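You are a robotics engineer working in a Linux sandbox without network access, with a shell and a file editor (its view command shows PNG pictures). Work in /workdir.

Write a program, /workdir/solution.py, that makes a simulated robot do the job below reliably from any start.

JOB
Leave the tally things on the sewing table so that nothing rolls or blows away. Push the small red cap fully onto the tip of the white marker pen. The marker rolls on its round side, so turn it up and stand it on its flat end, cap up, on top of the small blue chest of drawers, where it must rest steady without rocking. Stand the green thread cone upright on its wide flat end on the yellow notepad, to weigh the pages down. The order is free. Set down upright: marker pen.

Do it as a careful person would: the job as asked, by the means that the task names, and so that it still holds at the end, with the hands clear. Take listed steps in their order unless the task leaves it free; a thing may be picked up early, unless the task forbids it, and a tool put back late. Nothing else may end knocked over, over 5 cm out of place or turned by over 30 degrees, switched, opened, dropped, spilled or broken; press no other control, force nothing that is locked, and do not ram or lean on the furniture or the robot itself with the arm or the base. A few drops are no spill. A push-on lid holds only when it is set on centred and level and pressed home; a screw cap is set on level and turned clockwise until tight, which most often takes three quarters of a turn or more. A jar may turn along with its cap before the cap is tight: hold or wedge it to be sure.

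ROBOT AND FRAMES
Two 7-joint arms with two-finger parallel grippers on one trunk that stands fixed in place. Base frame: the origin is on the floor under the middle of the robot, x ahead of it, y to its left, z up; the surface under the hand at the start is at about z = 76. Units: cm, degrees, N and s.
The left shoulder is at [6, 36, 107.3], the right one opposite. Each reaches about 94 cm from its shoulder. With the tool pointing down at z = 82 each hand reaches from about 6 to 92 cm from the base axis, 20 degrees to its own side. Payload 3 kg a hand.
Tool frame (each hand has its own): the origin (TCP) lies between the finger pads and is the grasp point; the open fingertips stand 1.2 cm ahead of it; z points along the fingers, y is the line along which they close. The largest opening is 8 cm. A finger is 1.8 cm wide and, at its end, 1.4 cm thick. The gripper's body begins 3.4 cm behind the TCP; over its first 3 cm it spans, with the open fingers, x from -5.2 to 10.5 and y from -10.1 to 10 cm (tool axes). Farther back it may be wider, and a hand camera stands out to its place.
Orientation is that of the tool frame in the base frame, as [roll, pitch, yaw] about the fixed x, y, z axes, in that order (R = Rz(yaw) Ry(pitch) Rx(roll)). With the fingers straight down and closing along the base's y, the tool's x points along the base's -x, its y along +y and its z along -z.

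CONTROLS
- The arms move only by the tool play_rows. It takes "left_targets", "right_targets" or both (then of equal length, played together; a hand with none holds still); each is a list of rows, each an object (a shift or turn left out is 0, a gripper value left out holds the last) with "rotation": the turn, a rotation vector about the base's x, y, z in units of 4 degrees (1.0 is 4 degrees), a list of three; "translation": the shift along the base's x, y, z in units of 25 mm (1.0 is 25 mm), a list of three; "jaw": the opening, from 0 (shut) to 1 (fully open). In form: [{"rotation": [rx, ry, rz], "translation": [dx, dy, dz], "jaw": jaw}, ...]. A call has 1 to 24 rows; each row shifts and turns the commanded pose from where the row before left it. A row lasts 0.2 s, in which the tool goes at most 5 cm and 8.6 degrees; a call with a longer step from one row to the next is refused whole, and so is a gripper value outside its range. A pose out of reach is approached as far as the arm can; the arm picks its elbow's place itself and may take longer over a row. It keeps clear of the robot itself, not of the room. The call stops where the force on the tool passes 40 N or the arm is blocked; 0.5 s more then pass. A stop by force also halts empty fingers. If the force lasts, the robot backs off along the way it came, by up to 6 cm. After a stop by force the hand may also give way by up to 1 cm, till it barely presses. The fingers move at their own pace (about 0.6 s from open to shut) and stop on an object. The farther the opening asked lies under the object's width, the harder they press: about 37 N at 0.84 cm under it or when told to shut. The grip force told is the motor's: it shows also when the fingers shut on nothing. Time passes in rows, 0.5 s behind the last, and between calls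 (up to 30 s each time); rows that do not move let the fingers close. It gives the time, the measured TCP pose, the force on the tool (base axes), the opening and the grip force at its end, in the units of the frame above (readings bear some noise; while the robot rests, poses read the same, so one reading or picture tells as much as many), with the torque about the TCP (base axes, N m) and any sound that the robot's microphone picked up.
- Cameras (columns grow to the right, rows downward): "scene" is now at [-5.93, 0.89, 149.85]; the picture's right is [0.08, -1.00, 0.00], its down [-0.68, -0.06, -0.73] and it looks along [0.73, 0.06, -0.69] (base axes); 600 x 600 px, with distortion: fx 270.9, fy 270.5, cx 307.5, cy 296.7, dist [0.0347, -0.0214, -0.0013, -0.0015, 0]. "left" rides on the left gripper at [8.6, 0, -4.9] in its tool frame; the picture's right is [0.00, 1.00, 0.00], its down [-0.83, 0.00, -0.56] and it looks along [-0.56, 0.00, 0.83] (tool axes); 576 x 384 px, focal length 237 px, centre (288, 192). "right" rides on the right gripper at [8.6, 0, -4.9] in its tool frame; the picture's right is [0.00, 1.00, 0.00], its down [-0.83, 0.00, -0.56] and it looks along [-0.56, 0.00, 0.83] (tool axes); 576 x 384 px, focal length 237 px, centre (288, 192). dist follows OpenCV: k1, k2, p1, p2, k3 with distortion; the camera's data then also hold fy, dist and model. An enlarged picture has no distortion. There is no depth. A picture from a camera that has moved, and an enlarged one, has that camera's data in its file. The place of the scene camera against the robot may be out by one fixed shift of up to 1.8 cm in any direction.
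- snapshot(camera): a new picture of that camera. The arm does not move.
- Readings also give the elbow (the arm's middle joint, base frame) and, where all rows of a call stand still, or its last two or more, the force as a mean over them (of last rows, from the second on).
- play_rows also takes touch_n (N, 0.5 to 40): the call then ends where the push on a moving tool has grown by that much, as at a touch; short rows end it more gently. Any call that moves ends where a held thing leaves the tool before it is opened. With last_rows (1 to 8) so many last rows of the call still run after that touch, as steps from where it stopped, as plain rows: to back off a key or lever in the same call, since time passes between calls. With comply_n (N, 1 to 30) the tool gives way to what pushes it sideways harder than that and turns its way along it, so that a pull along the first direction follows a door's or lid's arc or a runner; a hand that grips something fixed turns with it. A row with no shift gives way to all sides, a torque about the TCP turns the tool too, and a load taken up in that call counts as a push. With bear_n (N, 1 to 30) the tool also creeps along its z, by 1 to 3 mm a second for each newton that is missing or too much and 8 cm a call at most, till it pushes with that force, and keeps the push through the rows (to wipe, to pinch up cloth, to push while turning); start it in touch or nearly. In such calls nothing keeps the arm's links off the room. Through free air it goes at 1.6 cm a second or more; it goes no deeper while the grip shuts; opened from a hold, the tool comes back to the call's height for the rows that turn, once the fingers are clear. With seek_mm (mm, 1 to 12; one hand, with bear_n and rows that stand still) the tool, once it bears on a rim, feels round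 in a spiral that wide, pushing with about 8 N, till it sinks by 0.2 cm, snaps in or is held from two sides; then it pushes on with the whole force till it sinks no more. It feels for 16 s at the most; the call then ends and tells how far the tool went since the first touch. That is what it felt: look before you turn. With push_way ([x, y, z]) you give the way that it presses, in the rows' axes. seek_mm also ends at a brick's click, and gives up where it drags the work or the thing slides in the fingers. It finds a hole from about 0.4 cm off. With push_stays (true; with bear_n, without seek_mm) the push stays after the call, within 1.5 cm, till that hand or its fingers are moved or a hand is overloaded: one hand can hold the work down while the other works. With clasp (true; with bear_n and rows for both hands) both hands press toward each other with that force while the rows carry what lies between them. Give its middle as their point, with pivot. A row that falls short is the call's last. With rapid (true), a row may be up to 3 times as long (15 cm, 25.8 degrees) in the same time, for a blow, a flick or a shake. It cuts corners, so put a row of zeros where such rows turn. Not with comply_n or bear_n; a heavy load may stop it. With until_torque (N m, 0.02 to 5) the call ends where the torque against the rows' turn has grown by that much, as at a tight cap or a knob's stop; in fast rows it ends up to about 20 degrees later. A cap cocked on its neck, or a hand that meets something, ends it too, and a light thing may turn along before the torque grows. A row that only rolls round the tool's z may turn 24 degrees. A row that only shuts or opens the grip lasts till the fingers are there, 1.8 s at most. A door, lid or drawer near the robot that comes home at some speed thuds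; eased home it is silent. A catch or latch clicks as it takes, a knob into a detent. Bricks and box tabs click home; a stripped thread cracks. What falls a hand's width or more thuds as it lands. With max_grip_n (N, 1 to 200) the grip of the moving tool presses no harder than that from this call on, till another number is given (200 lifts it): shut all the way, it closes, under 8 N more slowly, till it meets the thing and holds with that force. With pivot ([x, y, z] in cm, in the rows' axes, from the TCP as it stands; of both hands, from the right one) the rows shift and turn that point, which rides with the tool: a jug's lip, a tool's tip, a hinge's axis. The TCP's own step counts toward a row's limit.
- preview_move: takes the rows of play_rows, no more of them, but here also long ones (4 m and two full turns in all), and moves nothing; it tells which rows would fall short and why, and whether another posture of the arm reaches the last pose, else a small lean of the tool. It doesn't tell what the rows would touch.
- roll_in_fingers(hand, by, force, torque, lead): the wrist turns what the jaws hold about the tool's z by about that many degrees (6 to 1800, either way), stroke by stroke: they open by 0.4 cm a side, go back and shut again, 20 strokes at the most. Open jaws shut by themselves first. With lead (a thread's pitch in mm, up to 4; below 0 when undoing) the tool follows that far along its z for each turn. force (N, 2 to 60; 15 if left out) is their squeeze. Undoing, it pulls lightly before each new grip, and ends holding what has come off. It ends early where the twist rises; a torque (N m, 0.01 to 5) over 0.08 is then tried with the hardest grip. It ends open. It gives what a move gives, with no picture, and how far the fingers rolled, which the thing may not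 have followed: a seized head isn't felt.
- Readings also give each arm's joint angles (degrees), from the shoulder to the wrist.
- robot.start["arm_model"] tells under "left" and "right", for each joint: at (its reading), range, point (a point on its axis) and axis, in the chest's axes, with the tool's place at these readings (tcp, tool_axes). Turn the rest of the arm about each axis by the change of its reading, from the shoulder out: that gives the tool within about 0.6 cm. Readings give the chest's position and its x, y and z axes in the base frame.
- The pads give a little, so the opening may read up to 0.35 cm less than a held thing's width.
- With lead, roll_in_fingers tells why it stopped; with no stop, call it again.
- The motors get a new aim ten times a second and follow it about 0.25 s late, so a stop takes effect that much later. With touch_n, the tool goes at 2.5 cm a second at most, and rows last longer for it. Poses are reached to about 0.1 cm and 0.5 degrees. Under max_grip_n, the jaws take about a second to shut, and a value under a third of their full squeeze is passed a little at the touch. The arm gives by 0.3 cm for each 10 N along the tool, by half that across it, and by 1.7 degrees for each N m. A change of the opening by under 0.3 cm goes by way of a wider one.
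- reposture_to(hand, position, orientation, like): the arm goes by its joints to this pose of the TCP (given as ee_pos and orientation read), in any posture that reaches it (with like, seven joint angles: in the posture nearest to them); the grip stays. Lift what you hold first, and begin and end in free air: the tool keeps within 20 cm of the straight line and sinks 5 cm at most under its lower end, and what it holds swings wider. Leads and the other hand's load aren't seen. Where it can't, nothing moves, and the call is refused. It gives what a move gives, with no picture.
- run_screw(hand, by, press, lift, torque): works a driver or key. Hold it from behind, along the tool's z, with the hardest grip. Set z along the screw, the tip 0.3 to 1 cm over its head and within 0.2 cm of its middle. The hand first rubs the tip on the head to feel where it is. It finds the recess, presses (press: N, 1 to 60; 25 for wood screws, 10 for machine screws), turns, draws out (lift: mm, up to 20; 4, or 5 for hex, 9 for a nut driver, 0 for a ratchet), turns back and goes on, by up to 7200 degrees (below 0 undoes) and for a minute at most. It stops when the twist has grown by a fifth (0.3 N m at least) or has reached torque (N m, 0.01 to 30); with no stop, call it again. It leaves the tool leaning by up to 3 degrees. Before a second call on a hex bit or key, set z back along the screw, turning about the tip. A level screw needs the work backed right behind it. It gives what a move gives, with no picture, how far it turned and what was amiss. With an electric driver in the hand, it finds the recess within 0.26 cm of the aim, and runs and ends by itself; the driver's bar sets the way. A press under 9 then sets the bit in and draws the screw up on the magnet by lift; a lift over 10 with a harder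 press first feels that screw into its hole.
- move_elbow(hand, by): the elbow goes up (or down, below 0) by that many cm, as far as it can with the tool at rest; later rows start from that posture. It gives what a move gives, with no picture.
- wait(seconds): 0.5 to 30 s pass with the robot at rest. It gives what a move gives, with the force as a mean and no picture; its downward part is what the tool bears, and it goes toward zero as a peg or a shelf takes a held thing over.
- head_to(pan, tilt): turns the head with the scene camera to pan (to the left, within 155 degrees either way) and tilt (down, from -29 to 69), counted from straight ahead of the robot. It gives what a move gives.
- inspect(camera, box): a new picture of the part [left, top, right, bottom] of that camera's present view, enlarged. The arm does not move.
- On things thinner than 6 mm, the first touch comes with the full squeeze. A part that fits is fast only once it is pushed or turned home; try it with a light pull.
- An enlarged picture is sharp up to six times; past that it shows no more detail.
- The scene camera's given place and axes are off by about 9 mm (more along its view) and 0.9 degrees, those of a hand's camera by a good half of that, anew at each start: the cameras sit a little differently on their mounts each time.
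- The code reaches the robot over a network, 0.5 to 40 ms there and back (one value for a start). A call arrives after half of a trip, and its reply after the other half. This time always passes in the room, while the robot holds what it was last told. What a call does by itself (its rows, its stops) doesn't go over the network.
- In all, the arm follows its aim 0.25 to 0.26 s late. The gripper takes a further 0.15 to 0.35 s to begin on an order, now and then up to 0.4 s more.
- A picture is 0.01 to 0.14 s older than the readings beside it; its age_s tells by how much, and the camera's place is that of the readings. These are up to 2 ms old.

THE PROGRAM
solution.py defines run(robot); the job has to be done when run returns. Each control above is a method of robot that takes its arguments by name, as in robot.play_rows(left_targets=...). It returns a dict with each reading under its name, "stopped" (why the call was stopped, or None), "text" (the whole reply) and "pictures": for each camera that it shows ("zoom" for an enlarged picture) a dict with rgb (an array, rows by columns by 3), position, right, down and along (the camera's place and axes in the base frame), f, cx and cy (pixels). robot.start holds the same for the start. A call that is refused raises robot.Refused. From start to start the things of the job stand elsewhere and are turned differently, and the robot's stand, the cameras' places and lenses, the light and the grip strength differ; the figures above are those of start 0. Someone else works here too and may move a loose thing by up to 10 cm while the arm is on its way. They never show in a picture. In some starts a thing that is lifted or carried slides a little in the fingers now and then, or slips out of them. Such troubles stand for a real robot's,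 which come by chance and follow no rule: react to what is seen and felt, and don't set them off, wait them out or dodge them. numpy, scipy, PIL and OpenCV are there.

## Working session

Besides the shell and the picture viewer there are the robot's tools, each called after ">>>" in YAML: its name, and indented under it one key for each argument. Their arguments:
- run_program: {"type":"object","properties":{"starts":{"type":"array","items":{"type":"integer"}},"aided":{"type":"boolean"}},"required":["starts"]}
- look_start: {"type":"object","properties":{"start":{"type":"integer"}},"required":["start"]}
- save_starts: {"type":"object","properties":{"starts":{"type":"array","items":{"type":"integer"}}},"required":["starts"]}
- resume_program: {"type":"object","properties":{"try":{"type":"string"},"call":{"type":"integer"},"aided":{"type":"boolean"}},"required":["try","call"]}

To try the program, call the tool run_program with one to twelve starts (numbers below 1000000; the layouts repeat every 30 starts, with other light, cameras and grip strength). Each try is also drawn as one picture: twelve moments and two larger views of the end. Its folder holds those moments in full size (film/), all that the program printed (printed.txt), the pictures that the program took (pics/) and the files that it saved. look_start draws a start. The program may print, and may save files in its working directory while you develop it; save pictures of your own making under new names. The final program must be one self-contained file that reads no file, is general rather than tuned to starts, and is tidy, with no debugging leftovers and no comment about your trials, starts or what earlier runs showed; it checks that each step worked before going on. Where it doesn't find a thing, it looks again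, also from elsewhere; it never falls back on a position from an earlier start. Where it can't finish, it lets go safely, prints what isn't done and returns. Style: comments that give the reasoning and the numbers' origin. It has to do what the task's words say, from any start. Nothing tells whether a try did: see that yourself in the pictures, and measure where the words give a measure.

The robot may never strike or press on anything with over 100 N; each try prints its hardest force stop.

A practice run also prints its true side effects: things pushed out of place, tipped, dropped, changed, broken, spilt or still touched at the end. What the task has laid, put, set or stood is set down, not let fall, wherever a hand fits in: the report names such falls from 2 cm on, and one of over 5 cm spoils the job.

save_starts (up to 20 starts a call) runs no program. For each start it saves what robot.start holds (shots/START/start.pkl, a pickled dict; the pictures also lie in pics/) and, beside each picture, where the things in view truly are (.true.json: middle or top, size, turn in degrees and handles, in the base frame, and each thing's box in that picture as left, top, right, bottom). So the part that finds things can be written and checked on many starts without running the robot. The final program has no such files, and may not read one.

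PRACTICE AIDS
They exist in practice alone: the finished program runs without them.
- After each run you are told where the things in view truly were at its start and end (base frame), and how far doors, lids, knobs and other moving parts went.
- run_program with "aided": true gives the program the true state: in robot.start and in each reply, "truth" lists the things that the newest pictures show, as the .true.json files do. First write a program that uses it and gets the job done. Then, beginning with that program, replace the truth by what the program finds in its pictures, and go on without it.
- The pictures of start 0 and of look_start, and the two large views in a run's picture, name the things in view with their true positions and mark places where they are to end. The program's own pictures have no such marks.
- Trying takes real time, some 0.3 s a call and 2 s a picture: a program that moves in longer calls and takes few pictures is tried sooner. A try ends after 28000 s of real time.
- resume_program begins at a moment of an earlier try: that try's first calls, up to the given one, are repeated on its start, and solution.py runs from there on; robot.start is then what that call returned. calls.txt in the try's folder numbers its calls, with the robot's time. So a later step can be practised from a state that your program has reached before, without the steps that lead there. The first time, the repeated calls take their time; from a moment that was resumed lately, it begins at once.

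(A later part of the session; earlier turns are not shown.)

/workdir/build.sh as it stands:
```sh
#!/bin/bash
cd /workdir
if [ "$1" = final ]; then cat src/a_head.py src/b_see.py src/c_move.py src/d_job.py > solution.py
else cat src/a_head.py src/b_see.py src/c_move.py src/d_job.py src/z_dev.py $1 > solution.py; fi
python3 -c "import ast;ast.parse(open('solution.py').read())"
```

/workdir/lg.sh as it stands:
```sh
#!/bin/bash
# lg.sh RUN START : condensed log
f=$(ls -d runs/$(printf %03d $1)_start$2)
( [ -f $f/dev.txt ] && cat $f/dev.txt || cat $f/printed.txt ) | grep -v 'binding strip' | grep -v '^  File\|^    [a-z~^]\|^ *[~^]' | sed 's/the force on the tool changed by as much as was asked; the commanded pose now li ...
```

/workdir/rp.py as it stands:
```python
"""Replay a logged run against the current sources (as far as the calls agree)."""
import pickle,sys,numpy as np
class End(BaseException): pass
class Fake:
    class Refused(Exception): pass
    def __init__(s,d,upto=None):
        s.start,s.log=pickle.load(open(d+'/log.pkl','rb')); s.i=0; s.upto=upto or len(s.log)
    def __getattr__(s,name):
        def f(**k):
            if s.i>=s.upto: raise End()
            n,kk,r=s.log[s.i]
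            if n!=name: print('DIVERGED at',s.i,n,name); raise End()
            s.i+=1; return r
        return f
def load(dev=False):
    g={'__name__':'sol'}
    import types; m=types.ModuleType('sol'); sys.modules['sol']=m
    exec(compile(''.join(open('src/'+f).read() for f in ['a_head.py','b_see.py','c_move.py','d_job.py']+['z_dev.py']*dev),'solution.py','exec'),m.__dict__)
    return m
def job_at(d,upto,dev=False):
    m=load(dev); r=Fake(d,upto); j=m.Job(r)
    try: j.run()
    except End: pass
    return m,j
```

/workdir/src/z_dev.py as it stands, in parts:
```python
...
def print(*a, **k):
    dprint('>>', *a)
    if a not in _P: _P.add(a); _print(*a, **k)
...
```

>>> run_program:
  starts: [20,15,22,26,18]
  aided: true

```text
start 20: the program ran to its end; ended at 328 s after 207 calls; force stops 0; side effects: none; picture: runs/038_start20/film.png
truly, at the start (base frame, cm): marker pen middle [61.9, 35.9, 76.9], turned 124.0 degrees; small parts chest middle [79.1, 14.9, 82.1], turned 84.0 degrees; green thread cone middle [56.1, -12.8, 82.0], turned -30.0 degrees; tally pad middle [92.0, -22.2, 76.4], turned -85.0 degrees; red thread cone middle [73.5, 1.0, 89.0], turned 180.0 degrees; marker cap middle [58.0, 24.8, 78.3], turned 180.0 degrees; handwheel middle [88.3, 24.5, 96.2], turned to 0.0 degrees (shut 0.0, open 360.0)
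truly, at the end (base frame, cm): marker pen middle [79.3, 15.2, 94.3], turned -108.0 degrees; small parts chest middle [79.1, 14.9, 82.1], turned 84.0 degrees; green thread cone middle [56.1, -12.8, 82.0], turned -30.0 degrees; tally pad middle [92.0, -22.2, 76.4], turned -85.0 degrees; red thread cone middle [73.5, 1.0, 89.0], turned 180.0 degrees; marker cap middle [79.1, 15.2, 99.3], turned 83.0 degrees; handwheel middle [88.3, 24.5, 96.2], turned to 0.0 degrees (shut 0.0, open 360.0)
truly, parts that move: handwheel turns from 0 (shut) to 360 (open) degrees: 0 at the start, 0 to 0 on the way, 0 at the end; upper parts drawer slides from 0 (shut) to 110 (open) mm: 0 at the start, 0 to 0 on the way, 0 at the end; lower parts drawer slides from 0 (shut) to 110 (open) mm: 0 at the start, 0 to 0 on the way, 0 at the end; reverse lever turns from 0 (shut) to 25 (open) degrees: -0 at the start, -0 to -0 on the way, -0 at the end; stitch length dial turns from -105 (shut) to 105 (open) degrees: -15 at the start, -15 to -15 on the way, -15 at the end; bobbin winder latch turns from -35 (shut) to 10 (open) degrees: -35 at the start, -35 to -35 on the way, -35 at the end; needle lamp switch turns from -40 (shut) to 40 (open) degrees: -40 at the start, -40 to -40 on the way, -40 at the end; bobbin winder spindle turns from 0 (shut) to 360 (open) degrees: 0 at the start, 0 to 0 on the way, 0 at the end
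Setback: the marker pen has been moved.
INJECT [6.02 2.21 4.2 ] [97.9  0.  45. ]
Setback: injected.
Setback: the marker pen is out of sight, and a search needs empty hands.
Done.
#6 MOVED marker pen [61.9, 35.9, 76.9] 124.0 -> [66.0, 38.8, 76.9] 125.0 tilt 90 t=22.2
#84 SLIP cap by [-2.72  1.82  1.82] z [55.7, 7.6, 76.9] tilt 90 open 3.05 F 0.2 t=125.5

start 15: the program ran to its end; ended at 215 s after 129 calls; force stops 0; side effects: none; picture: runs/038_start15/film.png
truly, at the start (base frame, cm): marker pen middle [66.9, 35.9, 76.9], turned 124.0 degrees; small parts chest middle [86.1, 26.6, 82.1], turned -106.0 degrees; green thread cone middle [62.0, -15.0, 82.0], turned 180.0 degrees; tally pad middle [81.4, -15.7, 76.4], turned 162.0 degrees; marker cap middle [63.0, 24.8, 78.3], turned 180.0 degrees; red thread cone middle [78.5, 1.0, 89.0], turned 180.0 degrees; upper parts drawer middle [85.9, 25.9, 83.7], slid to 0.0 (shut 0.0, open 11.0); spare presser foot middle [82.5, 25.5, 78.1], turned -106.0 degrees; lower parts drawer middle [85.9, 25.9, 77.9], slid to 0.0 (shut 0.0, open 11.0); handwheel middle [93.3, 24.5, 96.2], turned to 0.0 degrees (shut 0.0, open 360.0)
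truly, at the end (base frame, cm): marker pen middle [86.6, 26.4, 94.3], turned -68.0 degrees; small parts chest middle [86.5, 26.5, 82.1], turned -104.0 degrees; green thread cone middle [62.0, -15.0, 82.0], turned 180.0 degrees; tally pad middle [81.4, -15.7, 76.4], turned 162.0 degrees; red thread cone middle [78.5, 1.0, 89.0], turned 180.0 degrees; marker cap middle [86.7, 26.5, 99.3], turned -57.0 degrees; upper parts drawer middle [86.4, 25.8, 83.7], slid to 0.0 (shut 0.0, open 11.0); spare presser foot middle [83.0, 25.3, 78.1], turned -104.0 degrees; handwheel middle [93.3, 24.5, 96.2], turned to 0.0 degrees (shut 0.0, open 360.0)
truly, parts that move: upper parts drawer slides from 0 (shut) to 110 (open) mm: 0 at the start, 0 to 0 on the way, 0 at the end; lower parts drawer slides from 0 (shut) to 110 (open) mm: 0 at the start, 0 to 0 on the way, 0 at the end; handwheel turns from 0 (shut) to 360 (open) degrees: 0 at the start, 0 to 0 on the way, 0 at the end; reverse lever turns from 0 (shut) to 25 (open) degrees: -0 at the start, -0 to -0 on the way, -0 at the end; bobbin winder latch turns from -35 (shut) to 10 (open) degrees: -35 at the start, -35 to -35 on the way, -35 at the end; stitch length dial turns from -105 (shut) to 105 (open) degrees: -15 at the start, -15 to -15 on the way, -15 at the end; power switch turns from -40 (shut) to 40 (open) degrees: 40 at the start, 40 to 40 on the way, 40 at the end; speed dial turns from -90 (shut) to 90 (open) degrees: 0 at the start, 0 to 0 on the way, 0 at the end
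INJECT [16.96 17.22  4.38] [-193.52    0.     45.  ]
Setback: injected.
Done.
#64 SLIP cap by [-3.99  5.24  0.82] z [70.3, 17.1, 76.8] tilt 90 open 2.94 F 0.0 t=97.0

start 22: the program ran to its end; ended at 213 s after 142 calls; force stops 0; side effects: none; picture: runs/038_start22/film.png
truly, at the start (base frame, cm): marker pen middle [61.9, 30.9, 76.9], turned 124.0 degrees; small parts chest middle [71.1, 12.9, 82.1], turned 165.0 degrees; green thread cone middle [57.4, -26.6, 82.0], turned 175.0 degrees; tally pad middle [96.3, -30.5, 76.4], turned 89.0 degrees; marker cap middle [58.0, 19.8, 78.3], turned 180.0 degrees; upper parts drawer middle [70.4, 13.1, 83.7], slid to 0.0 (shut 0.0, open 11.0); red thread cone middle [73.5, -4.0, 89.0], turned 180.0 degrees; handwheel middle [88.3, 19.5, 96.2], turned to 0.0 degrees (shut 0.0, open 360.0); lower parts drawer middle [70.4, 13.1, 77.9], slid to 0.0 (shut 0.0, open 11.0); bobbin winder latch middle [93.3, 16.9, 102.0], turned to -35.0 degrees (shut -35.0, open 10.0); stitch length dial middle [96.5, 25.6, 92.8], turned to -15.0 degrees (shut -105.0, open 105.0); reverse lever middle [96.3, 26.0, 86.8], turned to -0.0 degrees (shut 0.0, open 25.0)
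truly, at the end (base frame, cm): marker pen middle [71.0, 13.6, 94.3], turned -111.0 degrees; small parts chest middle [71.2, 12.9, 82.1], turned 165.0 degrees; green thread cone middle [57.4, -26.6, 82.0], turned 175.0 degrees; tally pad middle [96.3, -30.5, 76.4], turned 89.0 degrees; marker cap middle [70.9, 13.5, 99.3], turned 141.0 degrees; upper parts drawer middle [70.5, 13.0, 83.7], slid to 0.0 (shut 0.0, open 11.0); red thread cone middle [73.5, -4.0, 89.0], turned 180.0 degrees; handwheel middle [88.3, 19.5, 96.2], turned to 0.0 degrees (shut 0.0, open 360.0); lower parts drawer middle [70.5, 13.0, 77.9], slid to 0.0 (shut 0.0, open 11.0); bobbin winder latch middle [93.3, 16.9, 102.0], turned to -35.0 degrees (shut -35.0, open 10.0); stitch length dial middle [96.5, 25.6, 92.8], turned to -15.0 degrees (shut -105.0, open 105.0); reverse lever middle [96.3, 26.0, 86.8], turned to -0.0 degrees (shut 0.0, open 25.0)
truly, parts that move: upper parts drawer slides from 0 (shut) to 110 (open) mm: 0 at the start, 0 to 0 on the way, 0 at the end; handwheel turns from 0 (shut) to 360 (open) degrees: 0 at the start, 0 to 0 on the way, 0 at the end; lower parts drawer slides from 0 (shut) to 110 (open) mm: 0 at the start, 0 to 0 on the way, 0 at the end; bobbin winder latch turns from -35 (shut) to 10 (open) degrees: -35 at the start, -35 to -35 on the way, -35 at the end; stitch length dial turns from -105 (shut) to 105 (open) degrees: -15 at the start, -15 to -15 on the way, -15 at the end; reverse lever turns from 0 (shut) to 25 (open) degrees: -0 at the start, -0 to -0 on the way, -0 at the end
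INJECT [ 7.07 15.38  3.55] [ -1.16   0.   -25.  ]
Setback: injected.
Done.
#72 SLIP cap by [ 1.09 -0.31  2.13] z [58.1, 15.0, 76.8] tilt 90 open 3.04 F 0.1 t=97.4

start 26: the program ran to its end; ended at 322 s after 167 calls; force stops 0; side effects: none; picture: runs/038_start26/film.png
truly, at the start (base frame, cm): marker pen middle [66.8, 35.9, 76.9], turned 124.0 degrees; small parts chest middle [83.5, 15.7, 82.1], turned 98.0 degrees; green thread cone middle [61.6, -9.2, 82.0], turned 38.0 degrees; tally pad middle [82.2, -23.4, 76.4], turned -174.0 degrees; red thread cone middle [78.5, 1.0, 89.0], turned -180.0 degrees; marker cap middle [63.0, 24.8, 78.3], turned -180.0 degrees; handwheel middle [93.3, 24.5, 96.2], turned to 0.0 degrees (shut 0.0, open 360.0); upper parts drawer middle [83.4, 16.4, 83.7], slid to 0.0 (shut 0.0, open 11.0); bobbin winder latch middle [98.3, 21.9, 102.0], turned to -35.0 degrees (shut -35.0, open 10.0); lower parts drawer middle [83.4, 16.4, 77.9], slid to 0.0 (shut 0.0, open 11.0)
truly, at the end (base frame, cm): marker pen middle [81.6, 15.6, 94.3], turned 11.0 degrees; small parts chest middle [84.4, 15.6, 82.1], turned 95.0 degrees; green thread cone middle [61.6, -9.2, 82.0], turned 38.0 degrees; tally pad middle [82.2, -23.4, 76.4], turned -174.0 degrees; red thread cone middle [78.5, 1.0, 89.0], turned -180.0 degrees; marker cap middle [81.8, 15.6, 99.3], turned -90.0 degrees; handwheel middle [93.3, 24.5, 96.2], turned to 0.0 degrees (shut 0.0, open 360.0); upper parts drawer middle [84.4, 16.3, 83.7], slid to 0.0 (shut 0.0, open 11.0); bobbin winder latch middle [98.3, 21.9, 102.0], turned to -35.0 degrees (shut -35.0, open 10.0)
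truly, parts that move: handwheel turns from 0 (shut) to 360 (open) degrees: 0 at the start, 0 to 0 on the way, 0 at the end; upper parts drawer slides from 0 (shut) to 110 (open) mm: 0 at the start, 0 to 0 on the way, 0 at the end; bobbin winder latch turns from -35 (shut) to 10 (open) degrees: -35 at the start, -35 to -35 on the way, -35 at the end; lower parts drawer slides from 0 (shut) to 110 (open) mm: 0 at the start, 0 to 0 on the way, 0 at the end; reverse lever turns from 0 (shut) to 25 (open) degrees: -0 at the start, -0 to -0 on the way, -0 at the end; stitch length dial turns from -105 (shut) to 105 (open) degrees: -15 at the start, -15 to -15 on the way, -15 at the end
Setback: the marker pen has been moved.
INJECT [15.82 16.83  4.27] [-185.86    0.     55.  ]
Setback: injected.
Setback: no hand can take the cap where it has to go.
ANY GRIP cap [13.63 15.31  1.67] [ 26.93   0.   -25.  ] opening 1.68
Done.
#6 MOVED marker pen [66.8, 35.9, 76.9] 124.0 -> [63.2, 31.9, 76.9] -51.0 tilt 90 t=22.5
#8 MOVED marker pen [63.0, 31.7, 76.9] -51.0 -> [62.3, 30.6, 76.9] -51.0 tilt 90 t=23.7
#76 SLIP cap by [-2.38  1.5   2.13] z [72.7, 20.0, 76.8] tilt 90 open 2.98 F 0.1 t=123.5
#96 MOVED marker cap [72.7, 20.0, 76.8] 132.0 -> [72.3, 21.3, 76.9] 117.0 tilt 90 t=171.9

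start 18: the program ran to its end; ended at 970 s after 540 calls; force stops 0; side effects: marker/cap on the floor; picture: runs/038_start18/film.png
truly, at the start (base frame, cm): marker pen middle [61.9, 30.9, 76.9], turned 124.0 degrees; small parts chest middle [81.8, 18.2, 82.1], turned -87.0 degrees; green thread cone middle [59.0, -28.0, 82.0], turned 91.0 degrees; tally pad middle [79.0, -21.3, 76.4], turned 1.0 degrees; marker cap middle [58.0, 19.8, 78.3], turned 180.0 degrees; handwheel middle [88.3, 19.5, 96.2], turned to 0.0 degrees (shut 0.0, open 360.0); upper parts drawer middle [81.8, 17.4, 83.7], slid to 0.0 (shut 0.0, open 11.0); red thread cone middle [73.5, -4.0, 89.0], turned 180.0 degrees; lower parts drawer middle [81.8, 17.4, 77.9], slid to 0.0 (shut 0.0, open 11.0); stitch length dial middle [96.5, 25.6, 92.8], turned to -15.0 degrees (shut -105.0, open 105.0); reverse lever middle [96.3, 26.0, 86.8], turned to -0.0 degrees (shut 0.0, open 25.0)
truly, at the end (base frame, cm): marker pen middle [61.1, 31.3, 82.1], turned 41.0 degrees; small parts chest middle [81.8, 18.2, 82.1], turned -87.0 degrees; green thread cone middle [59.0, -28.0, 82.0], turned 91.0 degrees; tally pad middle [79.0, -21.3, 76.4], turned 1.0 degrees; handwheel middle [88.3, 19.5, 96.2], turned to 0.0 degrees (shut 0.0, open 360.0); upper parts drawer middle [81.8, 17.4, 83.7], slid to 0.0 (shut 0.0, open 11.0); red thread cone middle [73.5, -4.0, 89.0], turned 180.0 degrees; lower parts drawer middle [81.8, 17.4, 77.9], slid to 0.0 (shut 0.0, open 11.0); stitch length dial middle [96.5, 25.6, 92.8], turned to -15.0 degrees (shut -105.0, open 105.0); reverse lever middle [96.3, 26.0, 86.8], turned to -0.0 degrees (shut 0.0, open 25.0)
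truly, parts that move: handwheel turns from 0 (shut) to 360 (open) degrees: 0 at the start, 0 to 0 on the way, 0 at the end; upper parts drawer slides from 0 (shut) to 110 (open) mm: 0 at the start, 0 to 0 on the way, 0 at the end; lower parts drawer slides from 0 (shut) to 110 (open) mm: 0 at the start, 0 to 0 on the way, 0 at the end; stitch length dial turns from -105 (shut) to 105 (open) degrees: -15 at the start, -15 to -15 on the way, -15 at the end; reverse lever turns from 0 (shut) to 25 (open) degrees: -0 at the start, -0 to -0 on the way, -0 at the end; bobbin winder spindle turns from 0 (shut) to 360 (open) degrees: 0 at the start, 0 to 0 on the way, 0 at the end; bobbin winder latch turns from -35 (shut) to 10 (open) degrees: -35 at the start, -35 to -35 on the way, -35 at the end; needle lamp switch turns from -40 (shut) to 40 (open) degrees: -40 at the start, -40 to -40 on the way, -40 at the end
Setback: the marker pen has been moved.
INJECT [6.88 2.72 3.72] [99.07  0.   55.  ]
Setback: injected.
Setback: the cap has been moved.
Setback: the cap is no longer in the fingers.
Setback: no hand can take the cap where it has to go.
Not done: the marker does not stand capped on the chest.
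#11 MOVED marker pen [62.6, 31.1, 76.9] -58.0 -> [70.8, 33.4, 76.9] 105.0 tilt 90 t=26.4
#99 SLIP cap by [-2.84 -0.03  0.3 ] z [58.3, 4.4, 77.1] tilt 90 open 2.95 F 0.1 t=143.8
#129 SLIP cap by [-2.17 -0.14  7.51] z [62.2, 16.1, 77.8] tilt 73 open 1.64 F 0.0 t=199.7
#462 SLIP marker pen by [-1.95  0.07  1.57] z [63.6, 19.1, 82.1] tilt 1 open 1.65 F 38.1 t=836.2
```

```bash
cd /workdir && python3 - <<'EOF'
import pickle,numpy as np
np.set_printoptions(precision=1,suppress=True,linewidth=200)
for s,name in ((15,'small parts chest'),(26,'small parts chest'),(18,'marker cap')):
  st,log=pickle.load(open(f'runs/038_start{s}/log.pkl','rb')); last=None; print('start',s)
  for i,(n,k,r) in enumerate(log,1):
    for t in r.get('truth') or []:
        if t['name']==name and t['centre']!=last and (s!=18 or i>122): last=t['centre']; print('  ',i,n,last,r.get('time'),np.array(r.get('left_ee_pos',0)),np.array(r.get('left_orientation',0)),r.get('left_opening'),np.array(r.get('left_force',0)))
EOF
for s in 15 26; do ./lg.sh 38 $s 120 | grep -B2 -A1 INJECT; done; ./lg.sh 38 18 170 | grep -v ' look ' | grep -B6 -A14 'cap is no longer' | cut -c1-170
```

```text
start 15
   1 inspect [86.1, 26.6, 82.1] None 0 0 None 0
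   63 play_rows [86.5, 26.5, 82.1] 95.2 [73.7 21.7 80.4] [179.7 -45.  -13.3] 1.67 [-3.8 -0.5  0. ]
start 26
   1 inspect [83.5, 15.7, 82.1] None 0 0 None 0
   75 play_rows [84.4, 15.6, 82.1] 122.0 [72.3 21.5 80.3] [-179.6  -54.8   -6.3] 1.68 [-1.8  1.   0.3]
start 18
   123 inspect [58.3, 4.5, 79.6] None 0 0 None 0
   124 play_rows [59.0, 7.1, 81.0] 194.2 [59.   7.2 81.5] [-180.    16.4  105.1] 1.64 [-0.9  0.3 -0.3]
   126 play_rows [59.9, 9.4, 82.2] 196.4 [59.9  9.4 82.7] [-179.8    8.8  121.8] 1.64 [ 0.5 -0.5  0. ]
   127 play_rows [60.6, 11.8, 83.3] 197.5 [60.6 11.7 83.8] [180.    1.3 138.7] 1.64 [ 1.2  0.6 -1. ]
   128 play_rows [61.3, 14.1, 84.4] 198.6 [61.4 14.  84.9] [-179.9   -6.6  155.3] 1.64 [ 0.2 -0.1 -0.4]
   129 play_rows [62.2, 16.1, 77.8] 199.7 [62.1 16.2 86.1] [-179.7  -13.9  172.2] 1.64 [ 0.4  0.  -0.1]
   130 inspect [61.6, 16.1, 78.1] None 0 0 None 0
#39 take 10.8s 
#41 check_hold 1.3s cap along 2.43 off [ 0.09 -0.03 -0. ] ang -0.5 0.2 clipy -0.27 open 1.67 [-0.09 0.05 0.07] tilt 0.3/
INJECT [ 73.71 21.97 80.38 -193.52 0. 45. ]
 #64 SLIP cap by [-3.99 5.24 0.82] z [70.3, 17.1, 76.8] tilt 90 open 2.94 F 0.0 t=97.0
#50 take 11.1s 
#52 check_hold 0.9s cap along 2.49 off [ 0.16 -0.03 -0. ] ang -0.2 -0.1 clipy -0.21 open 1.69 [-0.06 0.16 0.18] tilt 0.4
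INJECT [ 72.38 21.71 80.27 -185.86 0. 55. ]
 #76 SLIP cap by [-2.38 1.5 2.13] z [72.7, 20.0, 76.8] tilt 90 open 2.98 F 0.1 t=123.5
#121 take 8.5s 
#123 check_hold 1.1s cap along 2.33 off [0.13 0.01 0.27] ang 65.3 -0.2 clipy -0.19 open 1.71 [-0.07 0.22 0.38] tilt 90.2/89 at [58.3, 4.5, 79.6]
#125 check_hold 0.9s cap along 2.37 off [ 0.14 -0. 0.31] ang 64.7 -0.0 clipy -0.22 open 1.64 [-0.05 0.09 0.33] tilt 81.1/81 at [59.0, 7.1, 81.0]
 #129 SLIP cap by [-2.17 -0.14 7.51] z [62.2, 16.1, 77.8] tilt 73 open 1.64 F 0.0 t=199.7
#130 check_hold 1.2s cap along 4.49 off [ 1.72 -0.02 2.96] ang 59.9 0.3 clipy -0.19 open 1.64 [-0.19 0.16 4.16] tilt 46.0/90 at [61.6, 16.1, 78.1]
 #131 STOP stopped in row 1 (left hand): the held thing left the tool; the commanded pose is now the measured one ['heard: thud, thud']
>> Setback: the cap is no longer in the fingers.
 #135 give_up_load 0.8s 
#135 recover 0.8s 
 #136 travel 0.1s left #0 [ 61.01 16.36 103. -0.5 0. 15. ] q [ 13 17 6 100 3 77 17] t=210.1
#138 peer 2.5s 
#139 peer 0.1s 
 #140 travel 0.1s left #0 [ 69. 33.08 103. -0.5 0.] q [ 3 16 -1 103 0 61 1] t=214.8
#142 peer 2.3s 
 #142 plan 0.4s right cap [] []
 #142 plan 0.4s left cap [] []
 #143 travel 0.3s right #0 [ 88.98 -22.62 103. 24.5 0. -15. ] q [ 6 59 7 37 -2 70 -16] t=222.0
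 #144 peer 1.2s 
 #145 peer 0.1s 
 #146 travel 0.2s right #0 [ 61.41 -21.54 103. 49.5 0. -15. ] q [ -4 2 18 127 13 40 -46] t=226.4
 #147 peer 2.6s 
```

```bash
cd /workdir && export OMP_NUM_THREADS=1 && ./build.sh final && awk 'length>120{print FILENAME": "FNR}' solution.py; grep -c truth solution.py; (timeout 560 python3 t_plan.py $(seq 0 2 29) > /tmp/p1.txt 2>&1 & timeout 560 python3 t_plan.py $(seq 1 2 29) > /tmp/p2.txt 2>&1; wait); cat /tmp/p1.txt /tmp/p2.txt | awk '{ok=($0 ~ / \[\] /)?"ok":"BAD"; if ($0 ~ /MISS|Setback|TROUBLE/) ok="LOOK " $0; printf "%s:%s ", $1, ok}'; echo; diff solution_run036.py solution.py | head -120
```

```text
0
0:ok 2:ok 4:ok 6:ok 8:ok 10:ok 12:ok 14:ok 16:ok 18:ok 20:ok 22:ok 24:ok 26:ok 1:ok 3:ok 5:ok 7:ok 9:ok 11:ok 13:ok 15:ok 17:ok 19:ok 21:ok 23:ok 25:ok 27:ok 29:ok 
189,193c189,194
< # The fixed fittings, from the middle of the table's front edge (x inward, y to the left).
< FITTINGS = [post(14.5, -4, 0, 53, 1.0),                             # pole of the thread stand
<             crate((4, 26), (-5, -3), (49.5, 51.5)),                 # its cross arm
<             post(7.5, -4, 0, 7.2, 5.0), post(7.5, -4, 0, 14.2, 0.6),   # empty plate and spindle
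<             post(21.5, -4, 0, 7.2, 5.0), post(21.5, -4, 0, 19.2, 3.4),  # plate with the red cone
---
> # The fixed fittings, from the middle of the table's front edge (x inward, y to the left), with 0.4 cm to
> # spare. The thread stand's plates begin at 6.2 cm, but a hand under them needs 2.5 cm to lift a thing.
> FITTINGS = [post(14.3, -4, 0, 53, 1.0), post(14.3, -4, 0, 0.5, 2.3),    # pole and foot of the thread stand
>             crate((6.8, 21.8), (-4.7, -3.3), (3, 6.5)), crate((4, 26), (-5, -3), (49.5, 51.5)),     # its cross arms
>             post(6.8, -4, 3.7, 7.2, 4.9), post(6.8, -4, 7, 14.2, 0.7),      # empty plate and spindle
>             post(21.8, -4, 3.7, 7.2, 4.9), post(21.8, -4, 7, 19.2, 3.5),    # plate with the red cone
684a686,690
> def finger_balls(opening):
>     """The balls that fill out both fingers, in the tool frame."""
>     return np.vstack([np.c_[points, FINGER_BALLS[:, 3]] for points in finger_points(FINGER_BALLS[:, :3], opening)])
> 
> 
835,836c841
<         tips = np.vstack(finger_points(FINGER_BALLS[:, :3], opening))
<         tip_radii = np.tile(FINGER_BALLS[:, 3], 2)
---
>         tips = finger_balls(opening)
841c846
<             tips, tip_radii = np.vstack([tips, moved(hold, axis)]), np.r_[tip_radii, np.full(7, radius)]
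---
>             tips = np.vstack([tips, np.c_[moved(hold, axis), np.full(7, radius)]])
844c849
<                           self.room(tips @ turns + places, tip_radii, obstacles, 0 if floor else TABLE_Z))
---
>                           self.room(tips[:, :3] @ turns + places, tips[:, 3], obstacles, 0 if floor else TABLE_Z))
1143a1149,1169
>     def sidestep(self, shape, matrix, stances):
>         """Shift grips of the wide open fingers off a lying thing's middle, where that gives the hand room.
> 
>         So it is got out of a corner: as the fingers shut, they sweep in what lies between them.
>         """
>         offsets = block((0, -0.6, 0.6, -1.2, 1.2), (0, -1.3, 1.3, -2.6, 2.6), (0,))
>         level = np.swapaxes(tool_turns(stances * (1, 1, 1, 1, 0, 0)), 1, 2)
>         options = shifted(stances[:, None], offsets @ level)
>         places, turns = options[..., None, :3], tool_turns(stances)[:, None]
>         balls = np.vstack([HAND_BALLS, finger_balls(8.0)])
>         room = self.scene.room(balls[:, :3] @ np.swapaxes(turns, 2, 3) + places,
>                                skip=(shape, *self.scene.bases(matrix[:3, 3]))) - balls[:, 3]
>         costs = 30 * np.exp(-room.min(2) / 1.2) + 4 * np.linalg.norm(offsets, axis=1)
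>         # Its axis has to cross the pads, which are 1.8 cm wide, and the fingers have to come down beside it.
>         axis = moved(matrix, np.outer(np.linspace(0.6, shape.height - 0.6, 25), UP))
>         ahead, aside, _ = np.moveaxis(np.abs((axis - places) @ turns), -1, 0)
>         radius = shape.prisms[0].radius
>         caught = (ahead < 0.7).any(2) & ((aside < 3.8 - radius) | (ahead > 1.2 + radius)).all(2)
>         costs[~caught & offsets.any(1)] = np.inf
>         return options[np.arange(len(options)), costs.argmin(1)]
> 
1172c1198,1201
<         turns = tool_turns(stances)
---
>         if not to_stand and not stands(matrix):
>             stances = self.sidestep(shape, matrix, stances)
>             costs += 4 * np.linalg.norm(stances[:, :3] - points, axis=1)
>         points, turns = stances[:, :3], tool_turns(stances)
1326c1355,1356
<             # The last look is from between the fingers, where it is the most exact. A stop takes effect
---
>             # The last look is from between the fingers, where it is the most exact; a grip that only moves
>             # a thing needs none, and may have its coloured end out of sight by then. A stop takes effect
1329c1359,1360
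<                 grip = shifted(grip, self.confirm(arm, shape))
---
>                 if stages or short:
>                     grip = shifted(grip, self.confirm(arm, shape))
```

```bash
cd /workdir && export OMP_NUM_THREADS=1 && timeout 300 python3 t_plan.py 28 | cut -c1-400; cp -r src src_bak9
```

```text
28 r[58,-37,-60,45]c1 r[73,-26,-90,45]c2 r[51,-20,0,0]c0 l[59,29,34,-18]c1 ~8,11/9,11/8,11 l[67,32,90,72]c8 l[56,17,-120,30]c0 ~6,18/10,18/9,18 l[67,31,60,30]c4 ~14,14/14,26/25,26 l[77,15,-180,30]c8 l[46,25,0,0]c0 [] 31s
```

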